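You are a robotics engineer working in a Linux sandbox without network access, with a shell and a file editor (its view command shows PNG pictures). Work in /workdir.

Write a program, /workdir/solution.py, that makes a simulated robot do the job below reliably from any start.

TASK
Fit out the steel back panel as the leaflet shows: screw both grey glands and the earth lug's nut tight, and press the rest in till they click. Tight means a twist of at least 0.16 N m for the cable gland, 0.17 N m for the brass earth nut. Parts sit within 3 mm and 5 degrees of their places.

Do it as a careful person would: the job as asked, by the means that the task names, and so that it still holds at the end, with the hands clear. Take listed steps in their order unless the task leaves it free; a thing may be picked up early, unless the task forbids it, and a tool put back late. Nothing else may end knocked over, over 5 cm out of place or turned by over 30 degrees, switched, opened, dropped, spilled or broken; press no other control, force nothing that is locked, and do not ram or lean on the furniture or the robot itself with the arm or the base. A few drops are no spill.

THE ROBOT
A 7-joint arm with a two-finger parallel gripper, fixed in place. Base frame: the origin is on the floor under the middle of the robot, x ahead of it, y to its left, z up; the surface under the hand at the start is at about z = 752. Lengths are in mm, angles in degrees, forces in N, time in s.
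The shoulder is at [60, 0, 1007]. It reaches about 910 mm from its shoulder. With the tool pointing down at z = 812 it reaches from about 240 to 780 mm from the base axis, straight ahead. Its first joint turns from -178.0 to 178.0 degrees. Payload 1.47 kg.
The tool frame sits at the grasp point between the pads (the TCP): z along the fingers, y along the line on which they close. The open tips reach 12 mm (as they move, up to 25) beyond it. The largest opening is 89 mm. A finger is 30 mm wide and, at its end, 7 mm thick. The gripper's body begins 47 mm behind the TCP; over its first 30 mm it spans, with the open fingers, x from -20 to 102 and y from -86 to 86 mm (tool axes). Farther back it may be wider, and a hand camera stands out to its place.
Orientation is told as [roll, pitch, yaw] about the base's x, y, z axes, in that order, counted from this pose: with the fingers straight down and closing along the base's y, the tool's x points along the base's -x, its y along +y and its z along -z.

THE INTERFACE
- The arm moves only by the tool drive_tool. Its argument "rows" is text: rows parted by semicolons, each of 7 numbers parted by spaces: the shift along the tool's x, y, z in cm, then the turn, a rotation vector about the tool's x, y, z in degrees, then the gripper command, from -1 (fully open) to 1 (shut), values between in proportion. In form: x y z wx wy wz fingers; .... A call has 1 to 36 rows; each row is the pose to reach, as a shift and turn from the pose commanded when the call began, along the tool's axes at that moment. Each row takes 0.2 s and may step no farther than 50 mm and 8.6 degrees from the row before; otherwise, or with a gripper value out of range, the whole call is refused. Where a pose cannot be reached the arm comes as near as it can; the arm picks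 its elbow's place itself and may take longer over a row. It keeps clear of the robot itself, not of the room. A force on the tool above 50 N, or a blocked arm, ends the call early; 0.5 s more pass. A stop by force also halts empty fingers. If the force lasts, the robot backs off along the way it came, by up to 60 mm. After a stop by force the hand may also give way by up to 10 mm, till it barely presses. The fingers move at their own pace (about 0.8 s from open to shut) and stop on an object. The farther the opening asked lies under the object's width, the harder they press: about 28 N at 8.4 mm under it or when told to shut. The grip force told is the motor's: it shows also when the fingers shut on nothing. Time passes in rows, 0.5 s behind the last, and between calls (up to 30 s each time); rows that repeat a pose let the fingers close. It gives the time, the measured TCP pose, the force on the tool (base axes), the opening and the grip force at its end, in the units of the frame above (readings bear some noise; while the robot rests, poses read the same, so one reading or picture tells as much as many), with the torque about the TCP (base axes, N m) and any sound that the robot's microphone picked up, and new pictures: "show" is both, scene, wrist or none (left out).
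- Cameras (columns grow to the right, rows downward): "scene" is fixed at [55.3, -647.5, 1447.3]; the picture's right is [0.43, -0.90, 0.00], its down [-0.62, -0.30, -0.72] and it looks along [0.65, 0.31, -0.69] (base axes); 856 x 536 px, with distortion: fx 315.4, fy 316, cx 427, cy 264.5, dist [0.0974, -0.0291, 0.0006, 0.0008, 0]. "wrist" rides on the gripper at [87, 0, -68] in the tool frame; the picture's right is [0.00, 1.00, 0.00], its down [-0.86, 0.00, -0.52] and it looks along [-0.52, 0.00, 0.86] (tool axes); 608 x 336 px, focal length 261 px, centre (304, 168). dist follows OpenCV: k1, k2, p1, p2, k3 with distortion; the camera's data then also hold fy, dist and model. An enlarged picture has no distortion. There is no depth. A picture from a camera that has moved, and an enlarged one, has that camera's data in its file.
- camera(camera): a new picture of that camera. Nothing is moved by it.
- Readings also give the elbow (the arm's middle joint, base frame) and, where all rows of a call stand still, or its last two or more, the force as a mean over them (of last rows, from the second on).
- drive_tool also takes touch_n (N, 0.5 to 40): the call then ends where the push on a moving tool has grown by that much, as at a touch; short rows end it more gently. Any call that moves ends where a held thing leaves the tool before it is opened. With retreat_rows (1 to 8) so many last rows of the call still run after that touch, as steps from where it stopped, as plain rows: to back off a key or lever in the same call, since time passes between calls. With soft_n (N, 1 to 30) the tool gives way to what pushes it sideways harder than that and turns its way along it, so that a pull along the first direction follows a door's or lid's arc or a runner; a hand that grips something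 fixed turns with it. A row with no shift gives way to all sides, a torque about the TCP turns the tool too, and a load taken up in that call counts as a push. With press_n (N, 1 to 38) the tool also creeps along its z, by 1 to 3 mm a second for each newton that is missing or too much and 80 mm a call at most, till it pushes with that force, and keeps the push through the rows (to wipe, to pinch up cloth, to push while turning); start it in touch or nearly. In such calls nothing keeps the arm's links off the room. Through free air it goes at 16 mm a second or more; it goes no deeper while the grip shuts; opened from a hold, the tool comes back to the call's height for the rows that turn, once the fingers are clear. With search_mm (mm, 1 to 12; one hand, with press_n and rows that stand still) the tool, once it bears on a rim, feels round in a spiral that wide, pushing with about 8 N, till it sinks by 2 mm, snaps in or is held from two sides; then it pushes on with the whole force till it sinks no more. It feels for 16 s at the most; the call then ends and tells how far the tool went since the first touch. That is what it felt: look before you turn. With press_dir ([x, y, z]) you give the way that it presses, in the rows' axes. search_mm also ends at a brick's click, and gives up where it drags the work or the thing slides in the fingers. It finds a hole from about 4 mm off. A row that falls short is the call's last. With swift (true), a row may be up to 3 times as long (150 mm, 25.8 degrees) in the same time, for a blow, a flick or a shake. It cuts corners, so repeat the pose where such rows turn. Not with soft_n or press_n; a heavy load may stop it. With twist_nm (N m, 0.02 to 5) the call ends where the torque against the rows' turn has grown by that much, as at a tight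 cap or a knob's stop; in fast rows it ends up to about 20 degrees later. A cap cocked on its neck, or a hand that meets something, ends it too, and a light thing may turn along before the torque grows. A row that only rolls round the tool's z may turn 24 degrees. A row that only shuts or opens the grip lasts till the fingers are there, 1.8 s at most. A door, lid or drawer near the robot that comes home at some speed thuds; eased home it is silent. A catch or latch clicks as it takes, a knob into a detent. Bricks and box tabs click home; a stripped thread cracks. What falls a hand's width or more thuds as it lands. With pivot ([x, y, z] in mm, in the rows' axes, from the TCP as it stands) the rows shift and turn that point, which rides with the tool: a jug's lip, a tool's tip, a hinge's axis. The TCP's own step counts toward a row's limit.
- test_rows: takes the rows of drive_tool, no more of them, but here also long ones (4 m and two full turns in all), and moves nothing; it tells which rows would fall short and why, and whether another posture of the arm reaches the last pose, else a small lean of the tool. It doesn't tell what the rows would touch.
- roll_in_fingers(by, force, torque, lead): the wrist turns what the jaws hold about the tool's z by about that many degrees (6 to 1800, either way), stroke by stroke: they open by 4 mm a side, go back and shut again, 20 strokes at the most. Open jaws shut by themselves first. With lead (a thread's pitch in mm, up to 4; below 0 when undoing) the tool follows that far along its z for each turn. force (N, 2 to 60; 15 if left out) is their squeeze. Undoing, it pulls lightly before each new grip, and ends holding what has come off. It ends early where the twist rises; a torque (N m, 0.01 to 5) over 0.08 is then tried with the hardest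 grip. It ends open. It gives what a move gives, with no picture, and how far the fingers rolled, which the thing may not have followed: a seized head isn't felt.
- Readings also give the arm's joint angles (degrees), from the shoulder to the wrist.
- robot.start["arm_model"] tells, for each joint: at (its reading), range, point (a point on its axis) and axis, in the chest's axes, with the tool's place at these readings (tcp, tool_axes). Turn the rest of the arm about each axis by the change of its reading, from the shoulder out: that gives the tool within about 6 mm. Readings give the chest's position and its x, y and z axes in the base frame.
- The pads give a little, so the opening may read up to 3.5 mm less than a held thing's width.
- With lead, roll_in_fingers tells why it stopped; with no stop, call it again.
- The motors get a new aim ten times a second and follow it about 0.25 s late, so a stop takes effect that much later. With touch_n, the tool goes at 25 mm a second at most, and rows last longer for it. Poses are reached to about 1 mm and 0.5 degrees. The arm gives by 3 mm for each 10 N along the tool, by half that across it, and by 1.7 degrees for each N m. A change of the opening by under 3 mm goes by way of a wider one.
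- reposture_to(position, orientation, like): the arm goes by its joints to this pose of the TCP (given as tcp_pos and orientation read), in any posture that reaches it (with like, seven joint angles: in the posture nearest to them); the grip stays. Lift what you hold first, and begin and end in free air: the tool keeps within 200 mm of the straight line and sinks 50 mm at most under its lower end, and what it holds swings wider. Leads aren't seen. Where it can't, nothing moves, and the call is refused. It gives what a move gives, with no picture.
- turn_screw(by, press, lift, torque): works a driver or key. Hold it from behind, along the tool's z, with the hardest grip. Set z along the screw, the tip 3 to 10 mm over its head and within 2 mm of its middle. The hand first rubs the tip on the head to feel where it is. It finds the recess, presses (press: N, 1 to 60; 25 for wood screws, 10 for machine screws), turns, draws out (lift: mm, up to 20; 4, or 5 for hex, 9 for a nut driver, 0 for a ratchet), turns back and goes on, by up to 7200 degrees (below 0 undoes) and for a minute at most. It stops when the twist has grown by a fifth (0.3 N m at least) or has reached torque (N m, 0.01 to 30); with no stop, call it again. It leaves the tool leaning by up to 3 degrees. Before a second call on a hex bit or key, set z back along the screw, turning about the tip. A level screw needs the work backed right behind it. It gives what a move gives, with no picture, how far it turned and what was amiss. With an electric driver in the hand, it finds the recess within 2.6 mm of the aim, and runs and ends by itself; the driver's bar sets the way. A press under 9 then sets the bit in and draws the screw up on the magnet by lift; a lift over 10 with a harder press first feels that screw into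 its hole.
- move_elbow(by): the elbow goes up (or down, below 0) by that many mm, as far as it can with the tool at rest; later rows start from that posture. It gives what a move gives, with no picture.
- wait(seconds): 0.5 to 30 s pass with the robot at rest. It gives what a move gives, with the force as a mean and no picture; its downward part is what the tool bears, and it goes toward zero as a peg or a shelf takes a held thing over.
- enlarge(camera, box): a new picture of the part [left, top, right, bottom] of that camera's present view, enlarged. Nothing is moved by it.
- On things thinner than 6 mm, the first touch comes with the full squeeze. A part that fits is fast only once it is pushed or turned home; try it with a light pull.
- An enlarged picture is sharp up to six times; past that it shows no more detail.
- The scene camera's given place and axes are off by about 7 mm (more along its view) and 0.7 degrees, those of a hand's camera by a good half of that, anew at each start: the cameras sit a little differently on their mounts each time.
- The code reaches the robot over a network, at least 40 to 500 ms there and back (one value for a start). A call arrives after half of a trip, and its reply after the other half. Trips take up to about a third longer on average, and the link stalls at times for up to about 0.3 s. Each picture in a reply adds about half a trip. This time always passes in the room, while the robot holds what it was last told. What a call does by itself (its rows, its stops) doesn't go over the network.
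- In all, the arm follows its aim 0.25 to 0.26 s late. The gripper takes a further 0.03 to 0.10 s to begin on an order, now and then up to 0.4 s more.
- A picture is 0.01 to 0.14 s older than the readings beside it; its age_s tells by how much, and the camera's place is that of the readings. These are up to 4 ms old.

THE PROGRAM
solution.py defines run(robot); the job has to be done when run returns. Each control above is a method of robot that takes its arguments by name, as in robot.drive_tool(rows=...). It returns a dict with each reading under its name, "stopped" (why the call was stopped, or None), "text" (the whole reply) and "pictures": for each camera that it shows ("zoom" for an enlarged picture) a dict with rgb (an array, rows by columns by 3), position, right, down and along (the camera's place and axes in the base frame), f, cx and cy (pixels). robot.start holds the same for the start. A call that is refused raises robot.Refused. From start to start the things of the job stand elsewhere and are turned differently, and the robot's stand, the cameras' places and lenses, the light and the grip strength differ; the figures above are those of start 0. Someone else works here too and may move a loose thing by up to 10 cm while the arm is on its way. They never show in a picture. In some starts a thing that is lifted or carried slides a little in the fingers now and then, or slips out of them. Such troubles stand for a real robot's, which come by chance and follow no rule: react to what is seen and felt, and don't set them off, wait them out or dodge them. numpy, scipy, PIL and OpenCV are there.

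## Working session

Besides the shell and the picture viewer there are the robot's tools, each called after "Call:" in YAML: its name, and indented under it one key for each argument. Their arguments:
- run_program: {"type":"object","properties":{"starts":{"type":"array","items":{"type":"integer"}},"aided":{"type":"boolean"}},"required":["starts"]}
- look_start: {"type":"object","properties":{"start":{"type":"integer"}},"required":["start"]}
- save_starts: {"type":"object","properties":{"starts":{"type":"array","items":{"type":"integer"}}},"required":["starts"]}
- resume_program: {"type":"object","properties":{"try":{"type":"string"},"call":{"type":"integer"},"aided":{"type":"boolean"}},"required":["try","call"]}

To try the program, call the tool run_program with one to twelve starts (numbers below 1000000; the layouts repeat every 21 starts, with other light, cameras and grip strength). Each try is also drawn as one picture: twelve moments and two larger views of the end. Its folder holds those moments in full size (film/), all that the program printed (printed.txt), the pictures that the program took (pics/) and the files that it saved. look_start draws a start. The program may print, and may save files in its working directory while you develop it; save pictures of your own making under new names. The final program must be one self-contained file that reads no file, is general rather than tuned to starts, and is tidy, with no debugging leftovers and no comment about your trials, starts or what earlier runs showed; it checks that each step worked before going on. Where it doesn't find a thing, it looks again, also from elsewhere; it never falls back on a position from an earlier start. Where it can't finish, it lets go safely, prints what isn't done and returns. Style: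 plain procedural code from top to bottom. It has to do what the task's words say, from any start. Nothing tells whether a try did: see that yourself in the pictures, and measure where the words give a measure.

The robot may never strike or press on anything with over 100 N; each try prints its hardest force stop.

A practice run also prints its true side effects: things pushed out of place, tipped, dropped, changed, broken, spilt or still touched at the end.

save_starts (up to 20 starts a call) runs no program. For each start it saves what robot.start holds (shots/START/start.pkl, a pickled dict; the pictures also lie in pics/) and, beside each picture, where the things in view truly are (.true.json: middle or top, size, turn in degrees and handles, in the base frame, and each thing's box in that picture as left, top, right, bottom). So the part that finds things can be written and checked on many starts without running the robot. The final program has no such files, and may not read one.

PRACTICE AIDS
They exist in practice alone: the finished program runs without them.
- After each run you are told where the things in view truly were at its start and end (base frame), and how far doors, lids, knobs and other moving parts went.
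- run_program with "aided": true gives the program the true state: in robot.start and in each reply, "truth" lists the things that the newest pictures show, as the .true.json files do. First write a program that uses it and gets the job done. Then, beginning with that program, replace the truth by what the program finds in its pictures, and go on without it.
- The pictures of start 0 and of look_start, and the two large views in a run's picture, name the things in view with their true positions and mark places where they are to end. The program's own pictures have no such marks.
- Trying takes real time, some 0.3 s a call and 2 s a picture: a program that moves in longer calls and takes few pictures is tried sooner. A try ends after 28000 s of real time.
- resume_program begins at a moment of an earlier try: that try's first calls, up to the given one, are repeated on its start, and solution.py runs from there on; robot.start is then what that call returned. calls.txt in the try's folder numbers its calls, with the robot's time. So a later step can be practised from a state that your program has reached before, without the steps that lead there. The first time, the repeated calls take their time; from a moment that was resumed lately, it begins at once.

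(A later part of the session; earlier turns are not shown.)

```bash
cd /workdir; cat src/d_camera.py src/e_parts.py src/f_survey.py
```

```text
# ---------------------------------------------------------------- the hand camera

def corrected(picture, mount):
    """A picture whose camera data are put right by the mount's shift and turn."""
    axes = Rotation.from_matrix(np.array([picture[k] for k in ("right", "down", "along")]).T).as_matrix()
    return SimpleNamespace(given=picture, rgb=picture.get("rgb"), f=picture["f"],
                           centre=np.array([picture["cx"], picture["cy"]]) - 0.5,
                           at=picture["position"] + axes @ mount[:3],
                           axes=axes @ Rotation.from_rotvec(mount[3:], degrees=True).as_matrix())


def camera_at(p, R):
    """The hand camera as it would stand at a tool pose."""
    right, down, along = (R @ CAMERA_AXES).T
    return corrected(dict(position=p + R @ CAMERA_AT, right=right, down=down, along=along,
                          f=FOCAL, cx=WIDTH / 2, cy=HEIGHT / 2), S.mount)


def project(view, points):
    local = (points - view.at) @ view.axes
    return view.centre + view.f * local[..., :2] / np.maximum(local[..., 2:], 1)


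def rays(view, pixels):
    flat = (np.asarray(pixels, float) - view.centre) / view.f
    return np.concatenate([flat, np.ones_like(flat[..., :1])], -1) @ view.axes.T


def hit_level(view, pixels, z):
    """Where the rays through pixels meet a level plane."""
    way = rays(view, pixels)
    return view.at + way * (z - view.at[2]) / np.minimum(way[..., 2:], -0.02)


def sample(image, pixels, border=0):
    """An image's values at an array (rows by columns by 2) of pixel places."""
    return cv2.remap(image, np.clip(pixels, -9, 2000).astype(np.float32), None, cv2.INTER_LINEAR,
                     borderValue=(border,) * 4)


def zoom(times, pixel):
    """An enlarged picture round a pixel of the hand camera's present view."""
    half = np.array([WIDTH, HEIGHT]) / 2 / np.clip(times, 1, 6)
    middle = np.clip(pixel, half, [WIDTH, HEIGHT] - half)
    box = [int(round(edge)) for edge in np.r_[middle - half, middle + half]]
    return corrected(S.robot.enlarge(camera="wrist", box=box)["pictures"]["zoom"], S.mount)


def zoom_on(point, span):
    """An enlarged picture of a point, about span mm high."""
    view = camera_at(S.p, S.R)
    depth = (point - view.at) @ view.axes[:, 2]
    return zoom(HEIGHT * depth / (FOCAL * span), project(view, point))


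def view_pose(eye, target, yaw, row=101):
    """The tool pose with the camera at eye and the target in the given row of its picture."""
    R = turn(Z, yaw) @ DOWN
    R = swing(R @ CAMERA_AXES @ [0, (row - HEIGHT / 2) / FOCAL, 1], target - eye) @ R
    return eye - R @ CAMERA_AT, R


def viewpoints(target, count, distance=195, slants=(42, 54, 28), variety=0.0):
    """Tool poses from which the hand camera sees a point from well apart.

    Earlier slants are liked better; variety is the weight given to turning the tool differently.
    """
    poses, eyes, costs = [], [], []
    for bearing in range(0, 360, 20):
        for rank, slant in enumerate(slants):
            eye = target + distance * turn(Z, bearing) @ turn(Y, slant) @ Z
            for spin in (0, -50, 50, -110, 110, 180):
                poses.append(view_pose(eye, target, bearing + 180 + spin, 140))
                eyes.append(eye)
                costs.append(7 * rank + abs(spin) / 10)
    p, R, eyes = np.array([pose[0] for pose in poses]), np.array([pose[1] for pose in poses]), np.array(eyes)
    q, usable = inverse(p, R)
    usable &= (headroom(p, R, 20) > 0) & arm_clear(q)
    hidden = 15 * ~in_sight(target - 8 * Z, eyes) + 100 * ~in_sight(target + 8 * Z, eyes)
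    costs = np.array(costs) + hidden + 1000 * ~usable
    apart, now, chosen = np.full(len(p), 60 + 200 * variety), np.array(S.reply["joint angles"]), []
    for _ in range(count):
        best = np.argmin(costs - apart + np.abs(q - now).sum(1) / 25)
        if usable[best]:
            chosen.append((p[best], R[best]))
        turned = turn_between(R, R[best]) / 2 + angle(R[:, :, 2], R[best, :, 2])
        apart, now = np.minimum(apart, angle(eyes - target, eyes[best] - target) + variety * turned), q[best]
    return chosen


# ---------------------------------------------------------------- finding the panel

def dark_spots(view):
    """Pixel places and areas of small dark spots on a bright ground."""
    grey = view.rgb.mean(2).astype(np.float32)
    ground = cv2.morphologyEx(grey, cv2.MORPH_CLOSE, np.ones((21, 21), np.uint8))
    _, _, stats, middles = cv2.connectedComponentsWithStats(
        ((grey < 0.68 * ground) & (ground > 90)).astype(np.uint8))
    width, height, area = stats[:, 2:].T
    keep = (area >= 5) & (area < 300) & (area > 0.6 * width * height)
    keep &= np.maximum(width, height) < 2.2 * np.minimum(width, height)
    return middles[keep], area[keep]


def match_panel(view):
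    """Sets the bench frame from the panel's holes, if the picture shows their pattern."""
    pixels, areas = dark_spots(view)
    if len(pixels) < 8:
        return False
    level = view.at[2] - 480
    seen = hit_level(view, pixels, level)
    widths = 2 * np.sqrt(areas / np.pi) * ((seen - view.at) @ view.axes[:, 2]) / view.f
    spots, holes = seen[:, 0] + 1j * seen[:, 1], HOLES[:, 0] + 1j * HOLES[:, 1]
    one, other = np.nonzero(~np.eye(len(spots), dtype=bool))
    best = (0, None)
    for a, b in ((0, 2), (1, 3), (2, 4), (0, 4), (1, 8), (3, 9)):
        factor = (spots[one] - spots[other]) / (holes[a] - holes[b])
        fits = (np.abs(np.abs(factor) - 1) < 0.25) & (widths[one] > 11) & (widths[other] > 9)
        placed = spots[one][fits, None] + factor[fits, None] * (holes - holes[a])
        gaps = np.abs(placed[..., None] - spots)
        scores = np.clip(1.5 - gaps.min(2) / 4, 0, 1).sum(1)
        if len(scores) and scores.max() > best[0]:
            best = (scores.max(), gaps[scores.argmax()])
    if best[0] < 8.5:
        return False
    used = best[1].min(1) < 5
    (factor, middle), *_ = np.linalg.lstsq(np.c_[holes[used], np.ones(used.sum())],
                                           spots[best[1].argmin(1)[used]], rcond=None)
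    top = view.at + (np.array([middle.real, middle.imag, level]) - view.at) / abs(factor)
    S.origin, S.axes = top - PANEL_TOP * Z, turn(Z, np.degrees(np.angle(factor)))
    return True


def pattern_shift(view):
    """How far along u and v the panel's holes show from where they are expected."""
    u, v = np.meshgrid(np.arange(-215.0, 216), np.arange(-130.0, 131))
    grey = sample(view.rgb, project(view, on_bench(u, v, PANEL_TOP))).mean(2).astype(np.float32)
    ground = cv2.morphologyEx(grey, cv2.MORPH_CLOSE, np.ones((27, 27), np.uint8))
    pattern = sum(np.hypot(u - a, v - b) < width / 2 for a, b, width in HOLES)[30:-30, 30:-30]
    match = cv2.matchTemplate((ground - grey) / (ground + 30), np.float32(pattern), cv2.TM_CCORR)
    return np.array(cv2.minMaxLoc(match)[3]) - 30


def hole_pixels(view, slack):
    """Which of the panel's holes a picture shows clearly, and at which pixels."""
    found = []
    for k, (u, v, width) in enumerate(HOLES + [*pattern_shift(view), 0]):
        half = width / 2 + slack
        du, dv = np.meshgrid(*[np.arange(-half, half, 0.3)] * 2)
        patch = sample(view.rgb, project(view, on_bench(u + du, v + dv, PANEL_TOP))).mean(2)
        rim = np.r_[patch[0], patch[-1], patch[:, 0], patch[:, -1]]
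        ground, floor = np.median(rim), np.percentile(patch, 4)
        dark = np.clip((0.8 - (patch - floor) / max(ground - floor, 1)) / 0.5, 0, 1)
        area = dark.sum() * 0.3 ** 2 / (np.pi * width ** 2 / 4)
        if rim.min() > 0.72 * ground and floor < 0.5 * ground and 0.75 < area < 1.35:
            middle = on_bench(u + np.average(du, weights=dark), v + np.average(dv, weights=dark), PANEL_TOP)
            found.append((k, project(view, middle)))
    return found


def calibrate(views):
    """Fits the camera's mount and the bench frame to the holes; returns the mean miss in mm."""
    def misses(x):
        axes, out = turn(Z, x[9]), [0.01 * x[:3], 0.1 * x[3:6]]
        for view, found in zip(views, seen):
            holes = np.c_[HOLES[[k for k, _ in found], :2], np.zeros(len(found))] @ axes.T + x[6:9]
            pixels = np.reshape([pixel for _, pixel in found], (-1, 2))
            out.append((hit_level(corrected(view.given, x[:6]), pixels, x[8]) - holes)[:, :2].ravel())
        return np.concatenate(out)

    for slack in (9, 6, 5):
        seen = [hole_pixels(corrected(view.given, S.mount), slack) for view in views]
        if sum(len(found) >= 3 for found in seen) < 6:
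            return np.inf
        yaw = np.degrees(np.arctan2(S.axes[1, 0], S.axes[0, 0]))
        fit = least_squares(misses, np.r_[S.mount, S.origin + PANEL_TOP * Z, yaw], loss="soft_l1", f_scale=0.3)
        S.mount, S.origin, S.axes = fit.x[:6], fit.x[6:9] - PANEL_TOP * Z, turn(Z, fit.x[9])
    return np.abs(fit.fun[6:]).mean()


def bench_yaw():
    """The tool's yaw at which the hand camera stands on the wall's side."""
    return np.degrees(np.arctan2(S.axes[1, 1], S.axes[0, 1])) + 180


def locate_panel():
    """Looks round from high up for the panel, then measures it and the camera's mount."""
    first = azimuth(S.p) / 2
    for bearing in first + np.array([0, -35, 35, -70, 70, 0, -15, 15, -105, 105]):
        eye = S.shoulder + turn(Z, bearing) @ [500, 0, 250]
        if not reposture(inverse(*view_pose(eye, eye - Z, bearing + 180, 125))[0][0]):
            continue
        set_fingers(FULL_OPENING)
        if not match_panel(zoom(1, [0, 0])):
            continue
        views = []
        for u, count, distance in ((0, 3, 360), (-80, 3, 220), (80, 3, 220)):
            middle = on_bench(u, -10, PANEL_TOP)
            for pose in viewpoints(middle, count, distance, (30, 12), 1.0):
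                if travel(*pose):
                    views.append(zoom_on(middle, 230))
        dev_cal(views)  # DEV
        if calibrate(views) < 0.4:
            return True
    return False


def overview(stations):
    """Two wide pictures from each station, given as the bench place that it looks at."""
    views = []
    for u, v in stations:
        target, eye = on_bench(u, v), on_bench(u, v, 490)
        out = (eye - S.shoulder) * [1, 1, 0]
        eye += unit(out) * np.clip(np.linalg.norm(out), 340, 600) - out
        if travel(*view_pose(eye, target, bench_yaw())):
            views += [zoom(1.66, [column, 0]) for column in (0, WIDTH)]
    return views


# ---------------------------------------------------------------- the parts' shapes
# A part's frame has its origin at the tip of the stem and z up along it.

def ring(radius, z, sides=32):
    turns = np.arange(sides) * 2 * np.pi / sides
    return np.c_[radius * np.cos(turns), radius * np.sin(turns), np.full(sides, float(z))]


def oblong(length, width, z):
    return np.array([[x * length / 2, y * width / 2, z] for x, y in ((1, 1), (-1, 1), (-1, -1), (1, -1))])


def lathe(*profile, sides=32):
    """The corners of a round or six-sided piece, from (radius, z) pairs."""
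    return np.vstack([ring(radius, z, sides) for radius, z in profile])


def slab(*profile):
    """The corners of a four-sided piece, from (length, width, z) triples."""
    return np.vstack([oblong(*level) for level in profile])


def shape(colour, pieces, bare=(), marks=(), **facts):
    """A kind of part from convex pieces. Bare pieces lack its colour; marks are loops on its faces."""
    lines, planes = [], []
    for k, corners in enumerate([*pieces, *bare]):
        hull = ConvexHull(corners)
        planes.append(np.unique(hull.equations.round(6), axis=0))
        for face, (triangle, others) in enumerate(zip(hull.simplices, hull.neighbors)):
            for corner, other in enumerate(others):
                normals = hull.equations[[face, other], :3]
                if face < other and angle(*normals) > 1:
                    lines.append((*corners[np.delete(triangle, corner)], *normals,
                                  angle(*normals) > 22, k < len(pieces)))
    for loop, normal in marks:
        lines += [(a, b, normal, normal, True, False) for a, b in zip(loop, np.roll(loop, 1, 0))]
    samples = []
    for a, b, *rest in lines:
        length = np.linalg.norm(b - a)
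        count = int(np.ceil(length / 3))
        samples += [(a + (b - a) * (k + 0.5) / count, unit(b - a), length / count, *rest) for k in range(count)]
    names = ("at", "along", "length", "one", "other", "crease", "coloured")
    edges = SimpleNamespace(**{name: np.array(values) for name, values in zip(names, zip(*samples))})
    points = np.vstack([*pieces, *bare])
    return SimpleNamespace(colour=colour, pieces=[*pieces, *bare], edges=edges, planes=planes,
                           points=np.vstack([points, edges.at[::4]]), middle=(points.min(0) + points.max(0)) / 2,
                           girth=0.7 * np.ptp(points, axis=0).sum(), **facts)


def band(low, high, width, breadth=0, spin=0, tip=0):
    """A band that the pads can hold: where it begins and ends along z, its width, and the breadth of its flats.

    Its axes, with the closing line along y, are the part's turned by spin about z and then by tip about y.
    """
    return SimpleNamespace(low=low, high=high, width=width, breadth=breadth, tip=abs(tip),
                           axes=turn(Y, tip) @ turn(Z, spin))


def lamp(colour):
    return shape(colour, [lathe((11.4, 9.2), (11.4, 19.4)), lathe((9.3, 19.4), (9.3, 24.6), (5.8, 28.7))],
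                 bare=[lathe((6, 0), (7.8, 2), (7.8, 9.2))],
                 period=0, seat=9.2, rests=(0, 90, 180), holds=[band(9.2, 19.4, 22.8)])


TUNNEL = np.array([[11.9, 5, 10.3], [11.9, -5, 10.3], [11.9, -5, 19.3], [11.9, 5, 19.3]])  # a clip's opening
LUG_EYE = -24.0 * X  # the middle of the lug's ring, from its sleeve
# period: the turn after which a part looks the same (0 if it is round).
# seat: z of the shoulder that comes to rest on the panel.
# rests: the tilts at which it stays where it is put down.
# holds: bands for the pads. A part is seated by the first.
KINDS = {
    "gland": shape("white", [lathe((8.8, 0), (9.8, 1.2), (9.8, 7.8)), lathe((15.6, 7.8), (15.6, 13.8), sides=6),
                             lathe((10.5, 13.8), (10.5, 16.6)), lathe((14.5, 16.6), (14.5, 28.7), sides=6),
                             lathe((12.4, 28.7), (11.5, 32.6), (8.2, 35.7))],
                   marks=[(ring(5, 35.7, 16), Z)],
                   period=60, seat=7.8, rests=(0, 92, 180),
                   holds=[band(16.6, 28.7, 25.2, 14, 30), band(16.6, 28.7, 29)]),
    "grommet": shape("blue", [lathe((8, 0), (9.9, 2.3), (9.9, 6.4)), lathe((15, 6.4), (15, 15.4)),
                              lathe((10.8, 15.4), (10.8, 18.3)), lathe((8.2, 18.3), (8.2, 22)),
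                              lathe((5.3, 22), (5.3, 25))],
                     period=0, seat=6.4, rests=(0, 48, 90, 180), holds=[band(6.4, 15.4, 30)]),
    "clip": shape("white", [slab((9.4, 5.4, 0), (12, 8, 1.3), (12, 8, 7.2)),
                            slab((23.8, 15.8, 7.2), (23.8, 15.8, 21.5))],
                  marks=[(TUNNEL, X), (TUNNEL * [-1, 1, 1], -X)],
                  period=180, seat=7.2, rests=(0, 90, 180),
                  holds=[band(7.2, 21.5, 16, 24), band(7.2, 21.5, 24, 16, 90)]),
    "grille": shape("black", [slab((80, 40, 0), (83, 43, 2), (83, 43, 7)), slab((94, 54, 7), (94, 54, 17))],
                    period=180, seat=7, rests=(0, 90, 180), holds=[band(7, 17, 54, 94)]),
    "green lamp": lamp("green"),
    "red lamp": lamp("red"),
    "lug": shape("sleeve", [slab((21.6, 9, 0), (24, 11.4, 1.2), (24, 11.4, 7.6), (21.6, 9, 8.8))],
                 bare=[lathe((7.3, 0), (7.3, 1.2)) + LUG_EYE],
                 marks=[(ring(3.7, 1.2, 16) + LUG_EYE, Z), (oblong(25, 4, 8.8), Z)],
                 period=360, seat=0, rests=(0, 90, 180),
                 holds=[band(0, 8.8, 12, 20), band(0, 8.8, 12, 20, 180),
                        band(-11, 11, 9, 9, 90, -90), band(-11, 11, 9, 9, -90, -90)]),
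    "nut": shape("brass", [lathe((6.6, 0), (6.6, 9.8)), lathe((11.6, 9.8), (11.6, 19))],
                 marks=[(ring(3.6, 19, 16), Z), (ring(3.6, 0, 16), -Z)],
                 period=0, seat=9.8, rests=(0, 90, 180), holds=[band(9.8, 19, 23.8)]),
    "buffer": shape("black", [lathe((3, 0), (4.7, 2.5), (4.7, 7.5)), lathe((13, 7.5), (13, 16.3), (11.4, 20.2))],
                    period=0, seat=7.5, rests=(0, 42, 90, 180), holds=[band(7.5, 16.3, 26)]),
}


# ---------------------------------------------------------------- colours

def ramp(value, zero, one):
    return np.clip((value - zero) / (one - zero), 0, 1)


def on_level(views, images, points):
    """What each view's image shows at an array of points; NaN outside its picture."""
    return np.array([sample(np.float32(image), project(view, points), np.nan)
                     for view, image in zip(views, images)])


def white_balance(views):
    """Gains for red, green and blue that take the cast out, judged by the plywood boards."""
    u, v = np.meshgrid(np.r_[-390:-290:10, 340:390:10], np.r_[-10:50:10])
    wood = on_level(views, [view.rgb for view in views], on_bench(u, v, BOARD_TOP))
    return np.float32([1.09, 1, 0.79] / np.nanmedian(wood / (wood[..., 1:2] + 1), (0, 1, 2)))


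def colours(view, blur=0.8):
    """How much each pixel looks like each material, from 0 to 1."""
    r, g, b = np.moveaxis(cv2.GaussianBlur(view.rgb * S.balance, None, blur) + 2, 2, 0)
    red, blue = r / g, b / g
    mat = ramp(red, 0.85, 0.75) * ramp(blue, 0.66, 0.72) * ramp(blue, 1.05, 0.95)
    wood = ramp(red, 0.95, 1.02) * ramp(blue, 0.62, 0.7) * ramp(blue, 0.9, 0.84)
    known = np.r_[g[mat > 0.5], g[wood > 0.5] / 1.75]
    light = g / (np.median(known) if len(known) > 3000 else 100)
    plain = ramp(red, 0.74, 0.9) * ramp(red, 1.35, 1.15) * ramp(blue, 0.82, 0.92) * ramp(blue, 1.4, 1.2)
    maps = dict(black=plain * ramp(light, 1.0, 0.75), white=plain * ramp(light, 0.6, 0.9),
                blue=ramp(blue, 1.15, 1.5), red=ramp(red, 1.35, 1.8),
                green=ramp(blue, 0.74, 0.62) * ramp(red, 0.8, 0.65),
                brass=ramp(blue, 0.66, 0.52) * ramp(red, 0.6, 0.78) * ramp(red, 1.8, 1.5),
                sleeve=ramp(blue, 0.68, 0.55) * ramp(red, 1.25, 1.1))
    return {colour: likeness.astype(np.float16) for colour, likeness in maps.items()}


# ---------------------------------------------------------------- the survey

def find_front_edge(seen, places, width, ends, u_range):
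    """Middle, turn and clearness of a box's front edge, from its colour on the mat's level."""
    along, side = np.linspace(6 - width / 2, width / 2 - 6, 24), np.linspace(6, 60, 10)
    inner, outer = (np.concatenate([along + 1j * inset] + [end * (width / 2 - inset) + 1j * side for end in ends])
                    for inset in (4, -4))
    u, v = (a.ravel() for a in np.meshgrid(np.arange(*u_range, 4), np.arange(150, 330, 3)))
    found = []
    for yaw in range(-20, 21):
        scores = 0
        for spots, sign in ((inner, 1), (outer, -1)):
            at = (u + 1j * v - complex(*places[0, 0]))[:, None] + np.exp(1j * np.radians(yaw)) * spots
            index = np.array([at.imag, at.real]) / (places[0, 1, 0] - places[0, 0, 0])
            scores = scores + sign * ndimage.map_coordinates(seen, index, order=1).mean(1)
        best = scores.argmax()
        found.append((np.array([u[best], v[best]]), yaw, scores[best]))
    return max(found, key=lambda edge: edge[2])


def place_furniture(views, maps):
    """Puts the leaflet and the bin into the height map; False, with the map unchanged, where one isn't made out."""
    places = np.stack(np.meshgrid(np.arange(-600.0, 600, 3), np.arange(100.0, 440, 3)), -1)
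    points = on_bench(places[..., 0], places[..., 1], 1)
    white, yellow = (np.nan_to_num(np.fmin.reduce(on_level(views, images, points)))
                     for images in ([m["white"] for m in maps], [m["brass"] + m["white"] for m in maps]))
    leaflet = find_front_edge(white, places, LEAFLET_SIZE[0], (-1, 1), (-140, 140))
    box = find_front_edge(yellow, places, BIN_SIZE[0], (-1,), (380, 540))
    dev_log("furniture", np.round(leaflet[0]), leaflet[1], round(leaflet[2], 2), box[0], box[1], round(box[2], 2))  # DEV
    if min(leaflet[2], box[2]) < 0.3:
        return False
    along, behind = map_places(*leaflet[:2])
    slope = np.minimum((behind + 5) / np.tan(np.radians(LEAFLET_LEAN)), LEAFLET_SIZE[2])
    S.furniture = np.float32(np.where((np.abs(along) < LEAFLET_SIZE[0] / 2 + 4) & (behind > -5), slope, 0))
    along, behind = map_places(*box[:2])
    S.furniture[(along > -BIN_SIZE[0] / 2 - 10) & (behind > -20)] = BIN_SIZE[2]
    return True


def loose_part(colour, p, score, width, sure):
    """A place that may hold a part. Its kind and pose come with a close look, which makes it fresh.

    The hand keeps off a solid one. Where a sure one proves empty, something has been moved.
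    """
    return SimpleNamespace(colour=colour, kind=None, p=p, R=None, score=score, width=width, solid=score > 0.45,
                           sure=sure, fresh=False, steady=False, seated=False)


def spot_parts(views, maps):
    """Places on the bench that show a part's colour, the clearest first."""
    step = 2.0
    places = np.stack(np.meshgrid(np.arange(MAT[0] + 10, MAT[1] - 10, step), np.arange(MAT[2], MAT[3], step)), -1)
    ground = height_at(S.ground, places)
    points = on_bench(places[..., 0], places[..., 1], np.where(ndimage.maximum_filter(ground, 5) > 7, 22.0, 15.0))
    free = ndimage.maximum_filter(np.maximum(99 * height_at(S.furniture, places), ground), 3) < 20
    free &= ~over(PANEL, places)
    hollow = ndimage.maximum_filter(ground == NEST_FLOOR, 3)
    spots = []
    for colour in ("black", "white", "blue", "red", "green", "brass"):
        seen = np.sort(on_level(views, [m[colour] for m in maps], points), 0)
        rank = np.isfinite(seen).sum(0) // (5 if colour == "white" else 2)  # glare shows in some views only
        shown = np.nan_to_num(np.take_along_axis(seen, rank[None], 0)[0]) * free
        weight = 1 - 0.9 * (hollow & (colour == "black"))
        score = ndimage.gaussian_filter(shown * weight, 7 / step) / ndimage.gaussian_filter(weight, 7 / step)
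        inside = ndimage.distance_transform_edt(ndimage.binary_closing(shown > 0.4, iterations=2)) * step
        score += 0.02 * ndimage.gaussian_filter(inside, 3)
        peaks = np.argwhere((score == ndimage.maximum_filter(score, 11)) & (score > 0.08) & free)
        if colour == "white":
            score -= 3 * np.maximum(ndimage.gaussian_filter(shown, 30 / step) - 0.14, 0)
        for peak in sorted(map(tuple, peaks), key=lambda peak: -inside[peak]):
            if all(spot.colour != colour or np.linalg.norm(spot.p - points[peak]) > 0.8 * spot.width for spot in spots):
                width = max(2 * inside[peak], 20)
                spots.append(loose_part(colour, points[peak], score[peak], width, score[peak] > 0.8))
    return sorted(spots, key=lambda spot: -spot.score)


def spot_changes(before, views, known, colour):
    """Places away from the known ones where something has come to lie, taken for parts of a colour."""
    step = 2.0
    places = np.stack(np.meshgrid(np.arange(MAT[0] + 10, MAT[1] - 10, step), np.arange(MAT[2], MAT[3], step)), -1)
    points = on_bench(places[..., 0], places[..., 1], ndimage.grey_closing(height_at(S.ground, places), 12) + 10)
    total, count = np.zeros((2, *places.shape[:2]))
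    for old in before:
        new = min(views, key=lambda view: np.linalg.norm(view.at - old.at) + np.linalg.norm(view.centre - old.centre))
        a, b = on_level([old, new], [old.rgb, new.rgb], points) + 20
        seen = np.isfinite(a + b).all(2) & (np.linalg.norm(new.at - old.at) < 8)
        if seen.any():
            b *= np.median(a[seen] / b[seen], 0)
            total[seen] += ramp(np.abs(a - b)[seen].max(1) / (a + b)[seen].max(1), 0.025, 0.11)
            count += seen
    taken = S.furniture.copy()
    for part in known:
        draw_part(taken, part)
    change = total / np.maximum(count, 1) * (height_at(grow(taken, 4), places) == 0)
    score = ndimage.gaussian_filter(change, 6 / step)
    peaks = np.argwhere((score == ndimage.maximum_filter(score, 21)) & (score > 0.35))
    score = np.where(score > 0.6, 1 + score, 0.6 * score)  # faint changes are mostly shadows
    return [loose_part(colour, points[peak], score[peak], 40, False) for peak in map(tuple, peaks)]
```

```bash
cd /workdir; cat src/g_look.py src/h_grasp.py
```

```text
# ---------------------------------------------------------------- fitting a part's shape to pictures

def prepare(view, kind):
    """A view with its picture made ready for fitting: colour, and likeness to the part, sharp and soft."""
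    layers = np.dstack([view.rgb * S.balance, colours(view)[kind.colour]]).astype(np.float32)
    sharp, soft = (cv2.GaussianBlur(layers, None, blur) for blur in (0.9, 2.5))
    return SimpleNamespace(**vars(view), sharp=sharp, soft=soft)


def visible_edges(kind, p, R, eye):
    """Points on the edges that an eye sees, the directions across them, their weights, and which bound the colour."""
    edges, eye = kind.edges, (eye - p) @ R
    front, other_front = (np.sum((eye - edges.at) * normal, 1) > 0 for normal in (edges.one, edges.other))
    use = np.nonzero((front != other_front) | (front & edges.crease))[0]
    at, way = edges.at[use], unit(eye - edges.at[use])
    hidden, inner = np.zeros((2, len(use)), bool)
    for planes in kind.planes:
        slope = way @ planes[:, :3].T
        meet = -(at @ planes[:, :3].T + planes[:, 3] + 0.2) / np.where(np.abs(slope) < 1e-6, 1e-6, slope)
        enter, leave = np.where(slope < 0, meet, -999).max(1), np.where(slope >= 0, meet, 999).min(1)
        hidden |= (enter < leave) & (leave > 0.1)
        inner |= enter < leave
    use, way, outer = use[~hidden], way[~hidden], ~inner[~hidden]
    across = np.cross(edges.along[use], way)
    weight = edges.length[use] * np.linalg.norm(across, axis=1) * np.where(outer, 1, 0.5)
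    across = unit(across * np.sign(np.sum(across * (edges.one + edges.other)[use], 1) + 1e-9)[:, None])
    return p + edges.at[use] @ R.T, across @ R.T, weight, outer & edges.coloured[use]


def contrast(one, other):
    """How far two colours lie apart, hue counting more than brightness."""
    change = one[..., :3] - other[..., :3]
    grey = change.mean(-1, keepdims=True)
    return np.linalg.norm(0.6 * grey + 1.5 * (change - grey), axis=-1)


def find_edges(view, at, across, bounds, reach):
    """How far across each model edge the picture's edge lies, and how sure that is."""
    spacing = max(np.mean(np.linalg.norm(at - view.at, axis=1)) / view.f, 0.2)
    steps = spacing * np.arange(-int(reach / spacing) - 6, int(reach / spacing) + 7)
    pixels = project(view, at[:, None] + across[:, None] * steps[:, None])
    seen = sample(view.sharp, pixels, np.nan)
    change = np.nan_to_num(contrast(seen[:, :-2], seen[:, 2:]))
    before, middle, after = change[:, 3:-5], change[:, 4:-4], change[:, 5:-3]
    level = np.nan_to_num(seen[:, 5:-5, 1]) + 25
    sure = np.tanh((middle - 0.6 * np.minimum(change[:, :-8], change[:, 8:])) / level / 0.07)
    inside, outside = np.nan_to_num(seen[:, 1:-9, 3]), np.nan_to_num(seen[:, 9:-1, 3])
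    sure *= np.where(bounds[:, None], 0.1 + 0.3 * inside + 0.6 * np.clip(inside - outside, 0, 1), 0.7)
    sure *= (middle >= before) & (middle > after)
    offsets = steps[5:-5] + spacing * np.clip(0.5 * (after - before) / (2 * middle - after - before + 1e-6), -0.5, 0.5)
    best = np.arange(len(at)), np.argmax(sure * np.exp(-2 * (offsets / (reach + 0.3)) ** 2), 1)
    return offsets[best], np.maximum(sure[best], 0)


def refine(kind, p, R, views, reaches, loose=(5, 5, 5, 30, 30, 30), frame=np.eye(3), resting=True):
    """Moves a pose till the part's edges lie on the pictures' edges; also gives each view's score.

    loose tells how far it is likely to shift along and turn about the frame's axes.
    """
    stiffness = np.diag(1 / np.r_[loose[:3], np.radians(loose[3:])] ** 2)
    moved = np.zeros(6)
    for reach in reaches:
        middle = p + R @ kind.middle
        normal, pull, scores = stiffness.copy(), -stiffness @ moved, []
        for view in views:
            at, across, weight, bounds = visible_edges(kind, p, R, view.at)
            offsets, sure = find_edges(view, at, across, bounds & resting, reach)
            usual = weight.sum() / 2 + kind.girth
            if resting:
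                weight = weight * in_sight(at + 0.7 * Z, view.at)
            scores.append((sure * np.exp(-2 * offsets ** 2) - 0.15) @ weight / usual)
            J = np.hstack([across @ frame, np.cross(at - middle, across) @ frame])
            trust = weight * sure ** 2 / (1 + (2.5 * offsets / reach) ** 2) / (0.3 * reach + 0.3) ** 2
            normal += J.T * trust @ J
            pull += J.T @ (trust * offsets)
        step = np.linalg.solve(normal, pull)
        moved += step
        R = Rotation.from_rotvec(frame @ step[3:]).as_matrix() @ R
        p = middle + frame @ step[:3] - R @ kind.middle
    return p, R, np.array(scores)


def attitudes(kind):
    """Ways that a part of this kind may be turned as it lies."""
    period, flat = kind.period, kind.middle[2] < 9
    for tilt in (0, 180):
        for spin in np.arange(0, period, 12 if flat or period < 90 else 22.5) if period else [0]:
            yield turn(Z, spin) @ turn(Y, tilt)
    for tilt in () if flat and period < 360 else (45, 90) if period else (22, 45, 68, 92):
        for bearing in range(0, 360, 30):
            for spin in np.arange(0, period, min(period / 2, 90)) if period else [0]:
                yield turn(Z, bearing) @ turn(Y, tilt) @ turn(Z, spin)


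def rest_height(kind, R, middles, heights):
    """How high a part's middle lies when it rests on a height map, at bench places of its middle."""
    points = (kind.points - kind.middle) @ R.T @ S.axes
    points = points[np.argsort(points[:, 2])[:int(0.7 * len(points)):2]]
    return (height_at(heights, middles[:, None, :2] + points[:, :2]) - points[:, 2]).max(1)


def rough_poses(kind, views, point, spread):
    """The best place for each attitude on a coarse grid round a point, as (score, p, R)."""
    low, high = -grow(-S.ground, 3), grow(S.ground, 2)
    grid = np.stack(np.meshgrid(*[np.arange(-half, half + 1, 2.5) for half in spread], [0]), -1).reshape(-1, 3)
    grid = (grid + to_bench(point)) * [1, 1, 0]
    found = []
    for R in attitudes(kind):
        lowest, highest = (rest_height(kind, R, grid, heights) for heights in (low, high))
        middles = np.vstack([(grid + (lowest + up)[:, None] * Z)[lowest + up < highest + 1] for up in (0, 3, 6, 9, 12)])
        middles = on_bench(*middles.T)
        score, nominal = 0, middles.mean(0)
        for view in views:
            at, across, weight, bounds = (a[::3] for a in visible_edges(kind, nominal - R @ kind.middle, R, view.at))
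            places = (middles - nominal)[:, None] + at
            inside, outside = (sample(view.soft, project(view, places + side * across)) for side in (-1.2, 1.2))
            edge = np.tanh(contrast(inside, outside) / (inside[..., 1] + outside[..., 1] + 50) / 0.06)
            match = 0.4 * edge + bounds * (0.8 * inside[..., 3] - 0.6 * outside[..., 3])
            score += match @ weight / weight.sum() / len(views)
        found.append((score.max(), middles[score.argmax()] - R @ kind.middle, R))
    return sorted(found, key=lambda pose: -pose[0])


def fit_pose(kind, views, point, spread):
    """The pose in which a part of this kind best explains the pictures, as (score, p, R)."""
    views = [prepare(view, kind) for view in views]
    low, high = -grow(-S.ground, 1), grow(S.heights, 1)

    def polish(p, R):
        p, R, scores = refine(kind, p, R, views, (3, 2.5, 2, 1.5, 1.2, 1, 0.7))
        middle = to_bench(p + R @ kind.middle)[None]
        lowest, highest = (rest_height(kind, R, middle, heights)[0] for heights in (low, high))
        afloat = middle[0, 2] - np.clip(middle[0, 2], lowest, highest)
        fit = (scores.mean() - 0.05 * np.clip(abs(afloat) - 0.8, 0, 3), p, R)
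        if 0.8 < abs(afloat) < 5:
            p, R, scores = refine(kind, p - afloat * Z, R, views, (2.5, 2, 1.5, 1.2, 1, 0.7), (5, 5, 0.01, 2, 2, 30))
        return max(fit, (scores.mean() if abs(afloat) < 5 else -1, p, R), key=lambda fit: fit[0])

    rough = rough_poses(kind, views, point, spread)
    rough.insert(0, next(pose for pose in rough if pose[2][2, 2] > 0.99))
    best = max((polish(p, R) for _, p, R in rough[:9]), key=lambda fit: fit[0])
    if best[0] < CLEAR_FIT:
        best = max([best] + [polish(p, R) for _, p, R in rough[9:20]], key=lambda fit: fit[0])
    if best[0] < CLEAR_FIT or best[2][2, 2] < 0.999:
        for axis in np.vstack([np.eye(3), -np.eye(3)] * 2):
            _, p, R = best
            turned = turn(axis, 16) @ R
            best = max(best, polish(p + (R - turned) @ kind.middle, turned), key=lambda fit: fit[0])
    return best


# ---------------------------------------------------------------- choosing a grasp
# A grasp's p and R are the part's pose in the tool frame, and its pose is the tool's as it takes the part.
# A direct one can seat the part. Any other puts it down, with the part's direction "up" upward.

def spins(kind):
    """The turns about its axis that leave a part looking the same."""
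    return np.arange(0, 360, kind.period or 15)


def tool_at(p, R, held_p, held_R):
    """The tool's poses that give a held part the poses p, R."""
    axes = R @ np.swapaxes(held_R, -1, -2)
    return p - (axes @ held_p[..., None])[..., 0], axes


def crowding(p, R, width, opening):
    """What it costs to come to tool poses and work the fingers there; infinite where there is no room."""
    fingers, body = hand_points(opening)
    fingers = np.vstack([fingers, hand_points(width)[0][::2]])
    left = np.nonzero(gap(p, R, fingers[fingers[:, 2] > tip_reach(opening) - 1], S.grown[0]) > 0.8)[0]
    for back in (0, 8, 20, 40):
        left = left[gap(p[left] - back * R[left, :, 2], R[left], fingers[::3], S.grown[0]) > 0.8]
        left = left[gap(p[left] - back * R[left, :, 2], R[left], body, S.grown[-1]) > 4]
    cost = np.full(len(p), np.inf)
    for margin, heights in zip(MARGINS, S.grown):
        left = left[gap(p[left], R[left], fingers, heights) > 0.8]
        cost[left] = 60 / margin - 60 / MARGINS[-1]
    return cost


def handiest(p, R, cost, width, opening, best=np.inf, suits=lambda k: True):
    """The whole cost and the number of the cheapest tool pose with room and reach; None if none beats best."""
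    tilt = angle(R[:, :, 2], -Z)
    cost = np.where(tilt < 68, cost + tilt / 6, np.inf)
    order, winner = np.argsort(cost), None
    for first in range(0, len(order), 250):
        left = order[first:first + 250]
        left = left[cost[left] < best]
        if not len(left):
            break
        cost[left] += crowding(p[left], R[left], width, opening)
        for back, up in ((0, 0), (0, 45), (STAND_OFF, 0)):
            left = left[cost[left] < best]
            if len(left):
                q, reachable = inverse(p[left] - back * R[left, :, 2] + up * Z, R[left])
                strain = (np.abs(q[:, 4]) + np.abs(q[:, 6])) / 200 + 2 * ramp(q[:, 3], 40, 15)
                cost[left] += np.where(reachable & arm_clear(q), strain, np.inf)
        for k in left[np.argsort(cost[left])]:
            if cost[k] < best and suits(k):
                best, winner = cost[k], k
    return best, winner


def seat_pose(job, held, spare=0):
    """The pose in which a held part is best seated, if need be to within spare mm; None where there is none."""
    R = S.axes @ turn(Z, spins(KINDS[job.kind]))
    _, k = handiest(*tool_at(job.p + spare * Z, R, held.p, held.R), 0, held.width, held.width + 7)
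    return None if k is None else (job.p, R[k])


def rest_pose(held, near, job=None, spare=0):
    """A pose for a held part on a free, flat and well reached place; None where there is none.

    For a job, the part is laid so that the next grasp can seat it, or right it further.
    The hand has to be able to bring it to within spare mm over that place.
    """
    kind = KINDS[held.kind]
    places = np.stack(np.meshgrid(np.arange(-540, 541, 10), np.arange(MAT[2] + 40, 250, 10)), -1).reshape(-1, 2)
    level = np.uint8((grow(S.heights, 1) == -grow(-S.heights, 1)) & (S.heights <= BOARD_TOP))
    room = height_at(cv2.distanceTransform(level, cv2.DIST_L2, 3), places) - np.abs(kind.points[:, 0]).max()
    spots = on_bench(*places.T, height_at(S.heights, places))
    reach = np.linalg.norm((spots - S.shoulder)[:, :2], axis=1)
    cost = (np.maximum(np.abs(reach - 470) - 70, 0) / 6 + np.maximum(45 - room, 0)
            + np.maximum(-40 - places[:, 1], 0) / 5 + np.linalg.norm(spots - near, axis=1) / 60)
    chosen = []
    for k in np.argsort(cost):
        if room[k] > 12 and len(chosen) < 16 and all(np.linalg.norm(spots[k] - spots[other]) > 35 for other in chosen):
            chosen.append(k)
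    chosen, yaw = (a.ravel() for a in np.meshgrid(chosen, np.arange(0, 360, 15)))
    R = turn(Z, yaw) @ swing(held.up, Z)
    p = spots[chosen] - R @ kind.middle * [1, 1, 0] - (kind.points @ held.up).min() * Z
    heading = np.abs(angle(R[:, :, 2] * [1, 1, 0], (p - S.shoulder) * [1, 1, 0]) - 55) * (held.up[2] < 0.9)
    tilt, tries = angle(held.up, Z), iter(range(15, 0, -1))

    def leads_on(k):
        laid = SimpleNamespace(kind=held.kind, p=p[k], R=R[k])
        return not (job and next(tries, 0)) or plan_grasp(laid, job, steepest=tilt - 5, placed=False)

    tool = tool_at(p + (held.fall + spare) * Z, R, held.p, held.R)
    cost = cost[chosen] + heading / 10 + turn_between(S.R, tool[1]) / 15 + (tilt > 5) * 10 * S.dice.random(len(p))
    _, k = handiest(*tool, cost, held.width, held.across + 6, suits=leads_on)
    return None if k is None else (p[k], R[k])


def grasps(kind, hold, across):
    """Ways to take a part by a band.

    Gives the part's poses in the hand, their costs, which of them can seat it, the least tilt
    at which each can put it on a flat (NaN for none), and how far above the flat the fingers leave it.
    """
    half, width, breadth = (hold.high - hold.low) / 2, hold.width, hold.breadth
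    lean, aside, depth, slide = (a.ravel() for a in np.meshgrid(
        np.arange(-165, 181, 15), np.arange(-10, 11, 2), np.arange(half - 9, half + 5),
        np.unique(np.array([-1, 0, 1]) * max(breadth / 2 - 20, 0))))
    side, along = np.meshgrid(np.array([-0.35, 0, 0.35]) * min(breadth, 30), np.linspace(-half, half, 9))
    sin, cos = np.sin(np.radians(lean))[:, None, None], np.cos(np.radians(lean))[:, None, None]
    inside = np.minimum(15 - np.abs(aside[:, None, None] + along * sin - side * cos),
                        depth[:, None, None] + along * cos + side * sin)
    covered = 2 * half * ramp(inside, 0, 4).mean(1)  # how much of three lines up the band the pads meet
    cost = 60 / (covered.mean(1) + 0.01) + (np.abs(aside) + np.abs(slide)) / 2
    R = (turn(Y, lean) @ DOWN).transpose(0, 2, 1)
    p = np.c_[aside, 0 * aside, tip_reach(width) - depth] - R[:, :, 0] * slide[:, None]
    p -= R @ [0, kind.middle @ hold.axes @ Y, hold.low + half]
    fingers, body = (np.vstack(points) for points in zip(hand_points(width), hand_points(across + 6)))
    tilts, falls = np.full((2, len(p)), np.nan)
    for tilt in np.outer(kind.rests[::-1], (-1, 1)).ravel():
        up = turn(Y, tilt - lean) @ Z @ DOWN
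        levels = kind.points @ hold.axes @ turn(Y, tilt) @ Z
        if levels.min() + levels.max() < -1 and abs(tilt) == 90:  # the lug doesn't stand on its ring
            continue
        floor = np.sum(p * up, 1) + levels.min()
        fall = np.maximum(floor + np.maximum(1 - (up @ fingers.T).min(1), 5 - (up @ body.T).min(1)), 0)
        suits = (fall <= 12 * (abs(tilt) + hold.tip == 90)) & (up[:, 2] < -0.4)
        tilts[suits], falls[suits] = tilt, fall[suits]
    fine = covered.max(1) > 2.4
    seats = (lean == 0) & (slide == 0) & (depth < half - 1.2)
    return p[fine], R[fine], cost[fine], seats[fine], tilts[fine], falls[fine]


def squared_up(part):
    """A part's pose without a tilt too small to be real, and with a round part's y axis level."""
    kind, axis, R = KINDS[part.kind], part.R[:, 2], part.R
    if not kind.period:
        R = turn(Z, np.degrees(np.arctan2(axis[1], axis[0]))) @ turn(Y, angle(axis, Z))
    for axis in R.T:
        if abs(axis[2]) > 0.996:
            R = swing(axis, np.sign(axis[2]) * Z) @ R
    p = part.p + (part.R - R) @ kind.middle
    middle = to_bench(p + R @ kind.middle)
    afloat = middle[2] - rest_height(kind, R, middle[None], S.ground)[0]
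    return p - afloat * Z * (abs(afloat) < 1.5), R


def plan_grasp(part, job=None, skew=(0, 0, 0), steepest=np.inf, placed=True):
    """The best grasp of a part: one that can seat it for a job, else one that can put it down in a better way.

    With a skew (degrees about the part's axes) the closing fingers have to square the part up.
    steepest limits the tilt at which it is put down; placed asks that there is a place for that.
    """
    kind, (origin, axes) = KINDS[part.kind], squared_up(part)
    skewed = axes @ Rotation.from_rotvec(skew, degrees=True).as_matrix()
    origin = origin + (axes - skewed) @ kind.middle - 0.2 * abs(skew[0]) * Z
    best, winner, places = np.inf, None, {}

    def grasp_number(k):
        way, spin = divmod(k, len(turns))
        tilt, fall = (0, 0) if direct else (tilts[way], falls[way])
        return SimpleNamespace(kind=part.kind, p=held_p[way], R=held_R[k], pose=(p[k], R[k]), direct=direct,
                               up=turns[spin].T @ turn(Y, tilt) @ Z, fall=fall,
                               width=hold.width, across=across, opening=across + slack)

    def has_place(k):
        key = (id(hold), direct, k // len(turns))
        if key not in places:
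            grasp = grasp_number(k)
            places[key] = seat_pose(job, grasp) if direct else not placed or rest_pose(grasp, origin)
        return bool(places[key])

    for direct, hold in [(True, kind.holds[0])] * bool(job) + [(False, hold) for hold in kind.holds]:
        across = max(np.ptp(kind.points @ hold.axes @ Y), hold.width) + 0.6 * np.linalg.norm(skew)
        held_p, leaning, cost, seats, tilts, falls = grasps(kind, hold, across)
        if not direct:
            cost += 45 + np.abs(tilts) + hold.tip + 6 * falls
        cost[~(seats if direct else np.abs(tilts) + hold.tip < steepest)] = np.inf
        turns = hold.axes.T @ turn(Z, -spins(kind))
        held_R = (leaning[:, None] @ turns).reshape(-1, 3, 3)
        p, R = tool_at(origin, skewed, np.repeat(held_p, len(turns), 0), held_R)
        cost = np.repeat(cost, len(turns)) + np.where(np.abs(R[:, 2, 1]) < 0.55, 40 * np.abs(R[:, 2, 1]), np.inf)
        for slack, dear in ((11, 0), (5, 15)):
            best, k = handiest(p, R, cost + dear, hold.width, across + slack, best, has_place)
            winner = winner if k is None else grasp_number(k)
    return winner


def pinches(part):
    """Ways to shut the fingers on whatever stands out of a part: tool places, tool axes, widths and costs."""
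    kind, ways = KINDS[part.kind], []
    points = np.vstack([kind.points, kind.edges.at]) @ part.R.T
    for yaw, lean in product(range(0, 360, 15), (0, 20, -20)):
        R = turn(Z, yaw) @ turn(Y, lean) @ DOWN
        local = points @ R
        for aside, depth in product((-10, -5, 0, 5, 10), np.arange(3, 18, 1.5)):
            x, z = (part.R @ kind.middle) @ R[:, 0] + aside, local[:, 2].min() + depth
            inside = np.minimum(15 - np.abs(local[:, 0] - x), z - local[:, 2])
            between, firm = local[inside > -0.5], local[inside > 2]
            if len(firm) and np.ptp(firm[:, 1]) > 7:
                low, high = between[:, 1].min(), between[:, 1].max()
                touches = [firm[side * firm[:, 1] > (side * firm[:, 1]).max() - 0.7, ::2].mean(0) for side in (-1, 1)]
                askew = np.linalg.norm(touches[0] - touches[1]) + 8 * (high - low - np.ptp(firm[:, 1]))
                ways.append((part.p + R @ [x, (low + high) / 2, z - tip_reach(high - low)], R,
                             round(high - low), askew + 60 / depth + abs(aside) / 3))
    return (np.array(values) for values in zip(*ways))


def plan_pinch(part):
    """A makeshift grasp that takes a part out of a tight spot as it lies; None where there is none."""
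    update_world(part)
    p, R, widths, cost = pinches(part)
    cost += 8 * S.dice.random(len(cost))
    best, winner = 70, None
    for width in np.unique(widths):
        best, k = handiest(p, R, np.where(widths == width, cost, np.inf), width, width + 6, best)
        if k is not None:
            winner = SimpleNamespace(kind=part.kind, p=(part.p - p[k]) @ R[k], R=R[k].T @ part.R, pose=(p[k], R[k]),
                                     direct=False, up=part.R[2], fall=0,
                                     width=width, across=width + 3, opening=width + 6)
    dev_log("PINCH", round(best), winner and winner.width)  # DEV
    return winner
```

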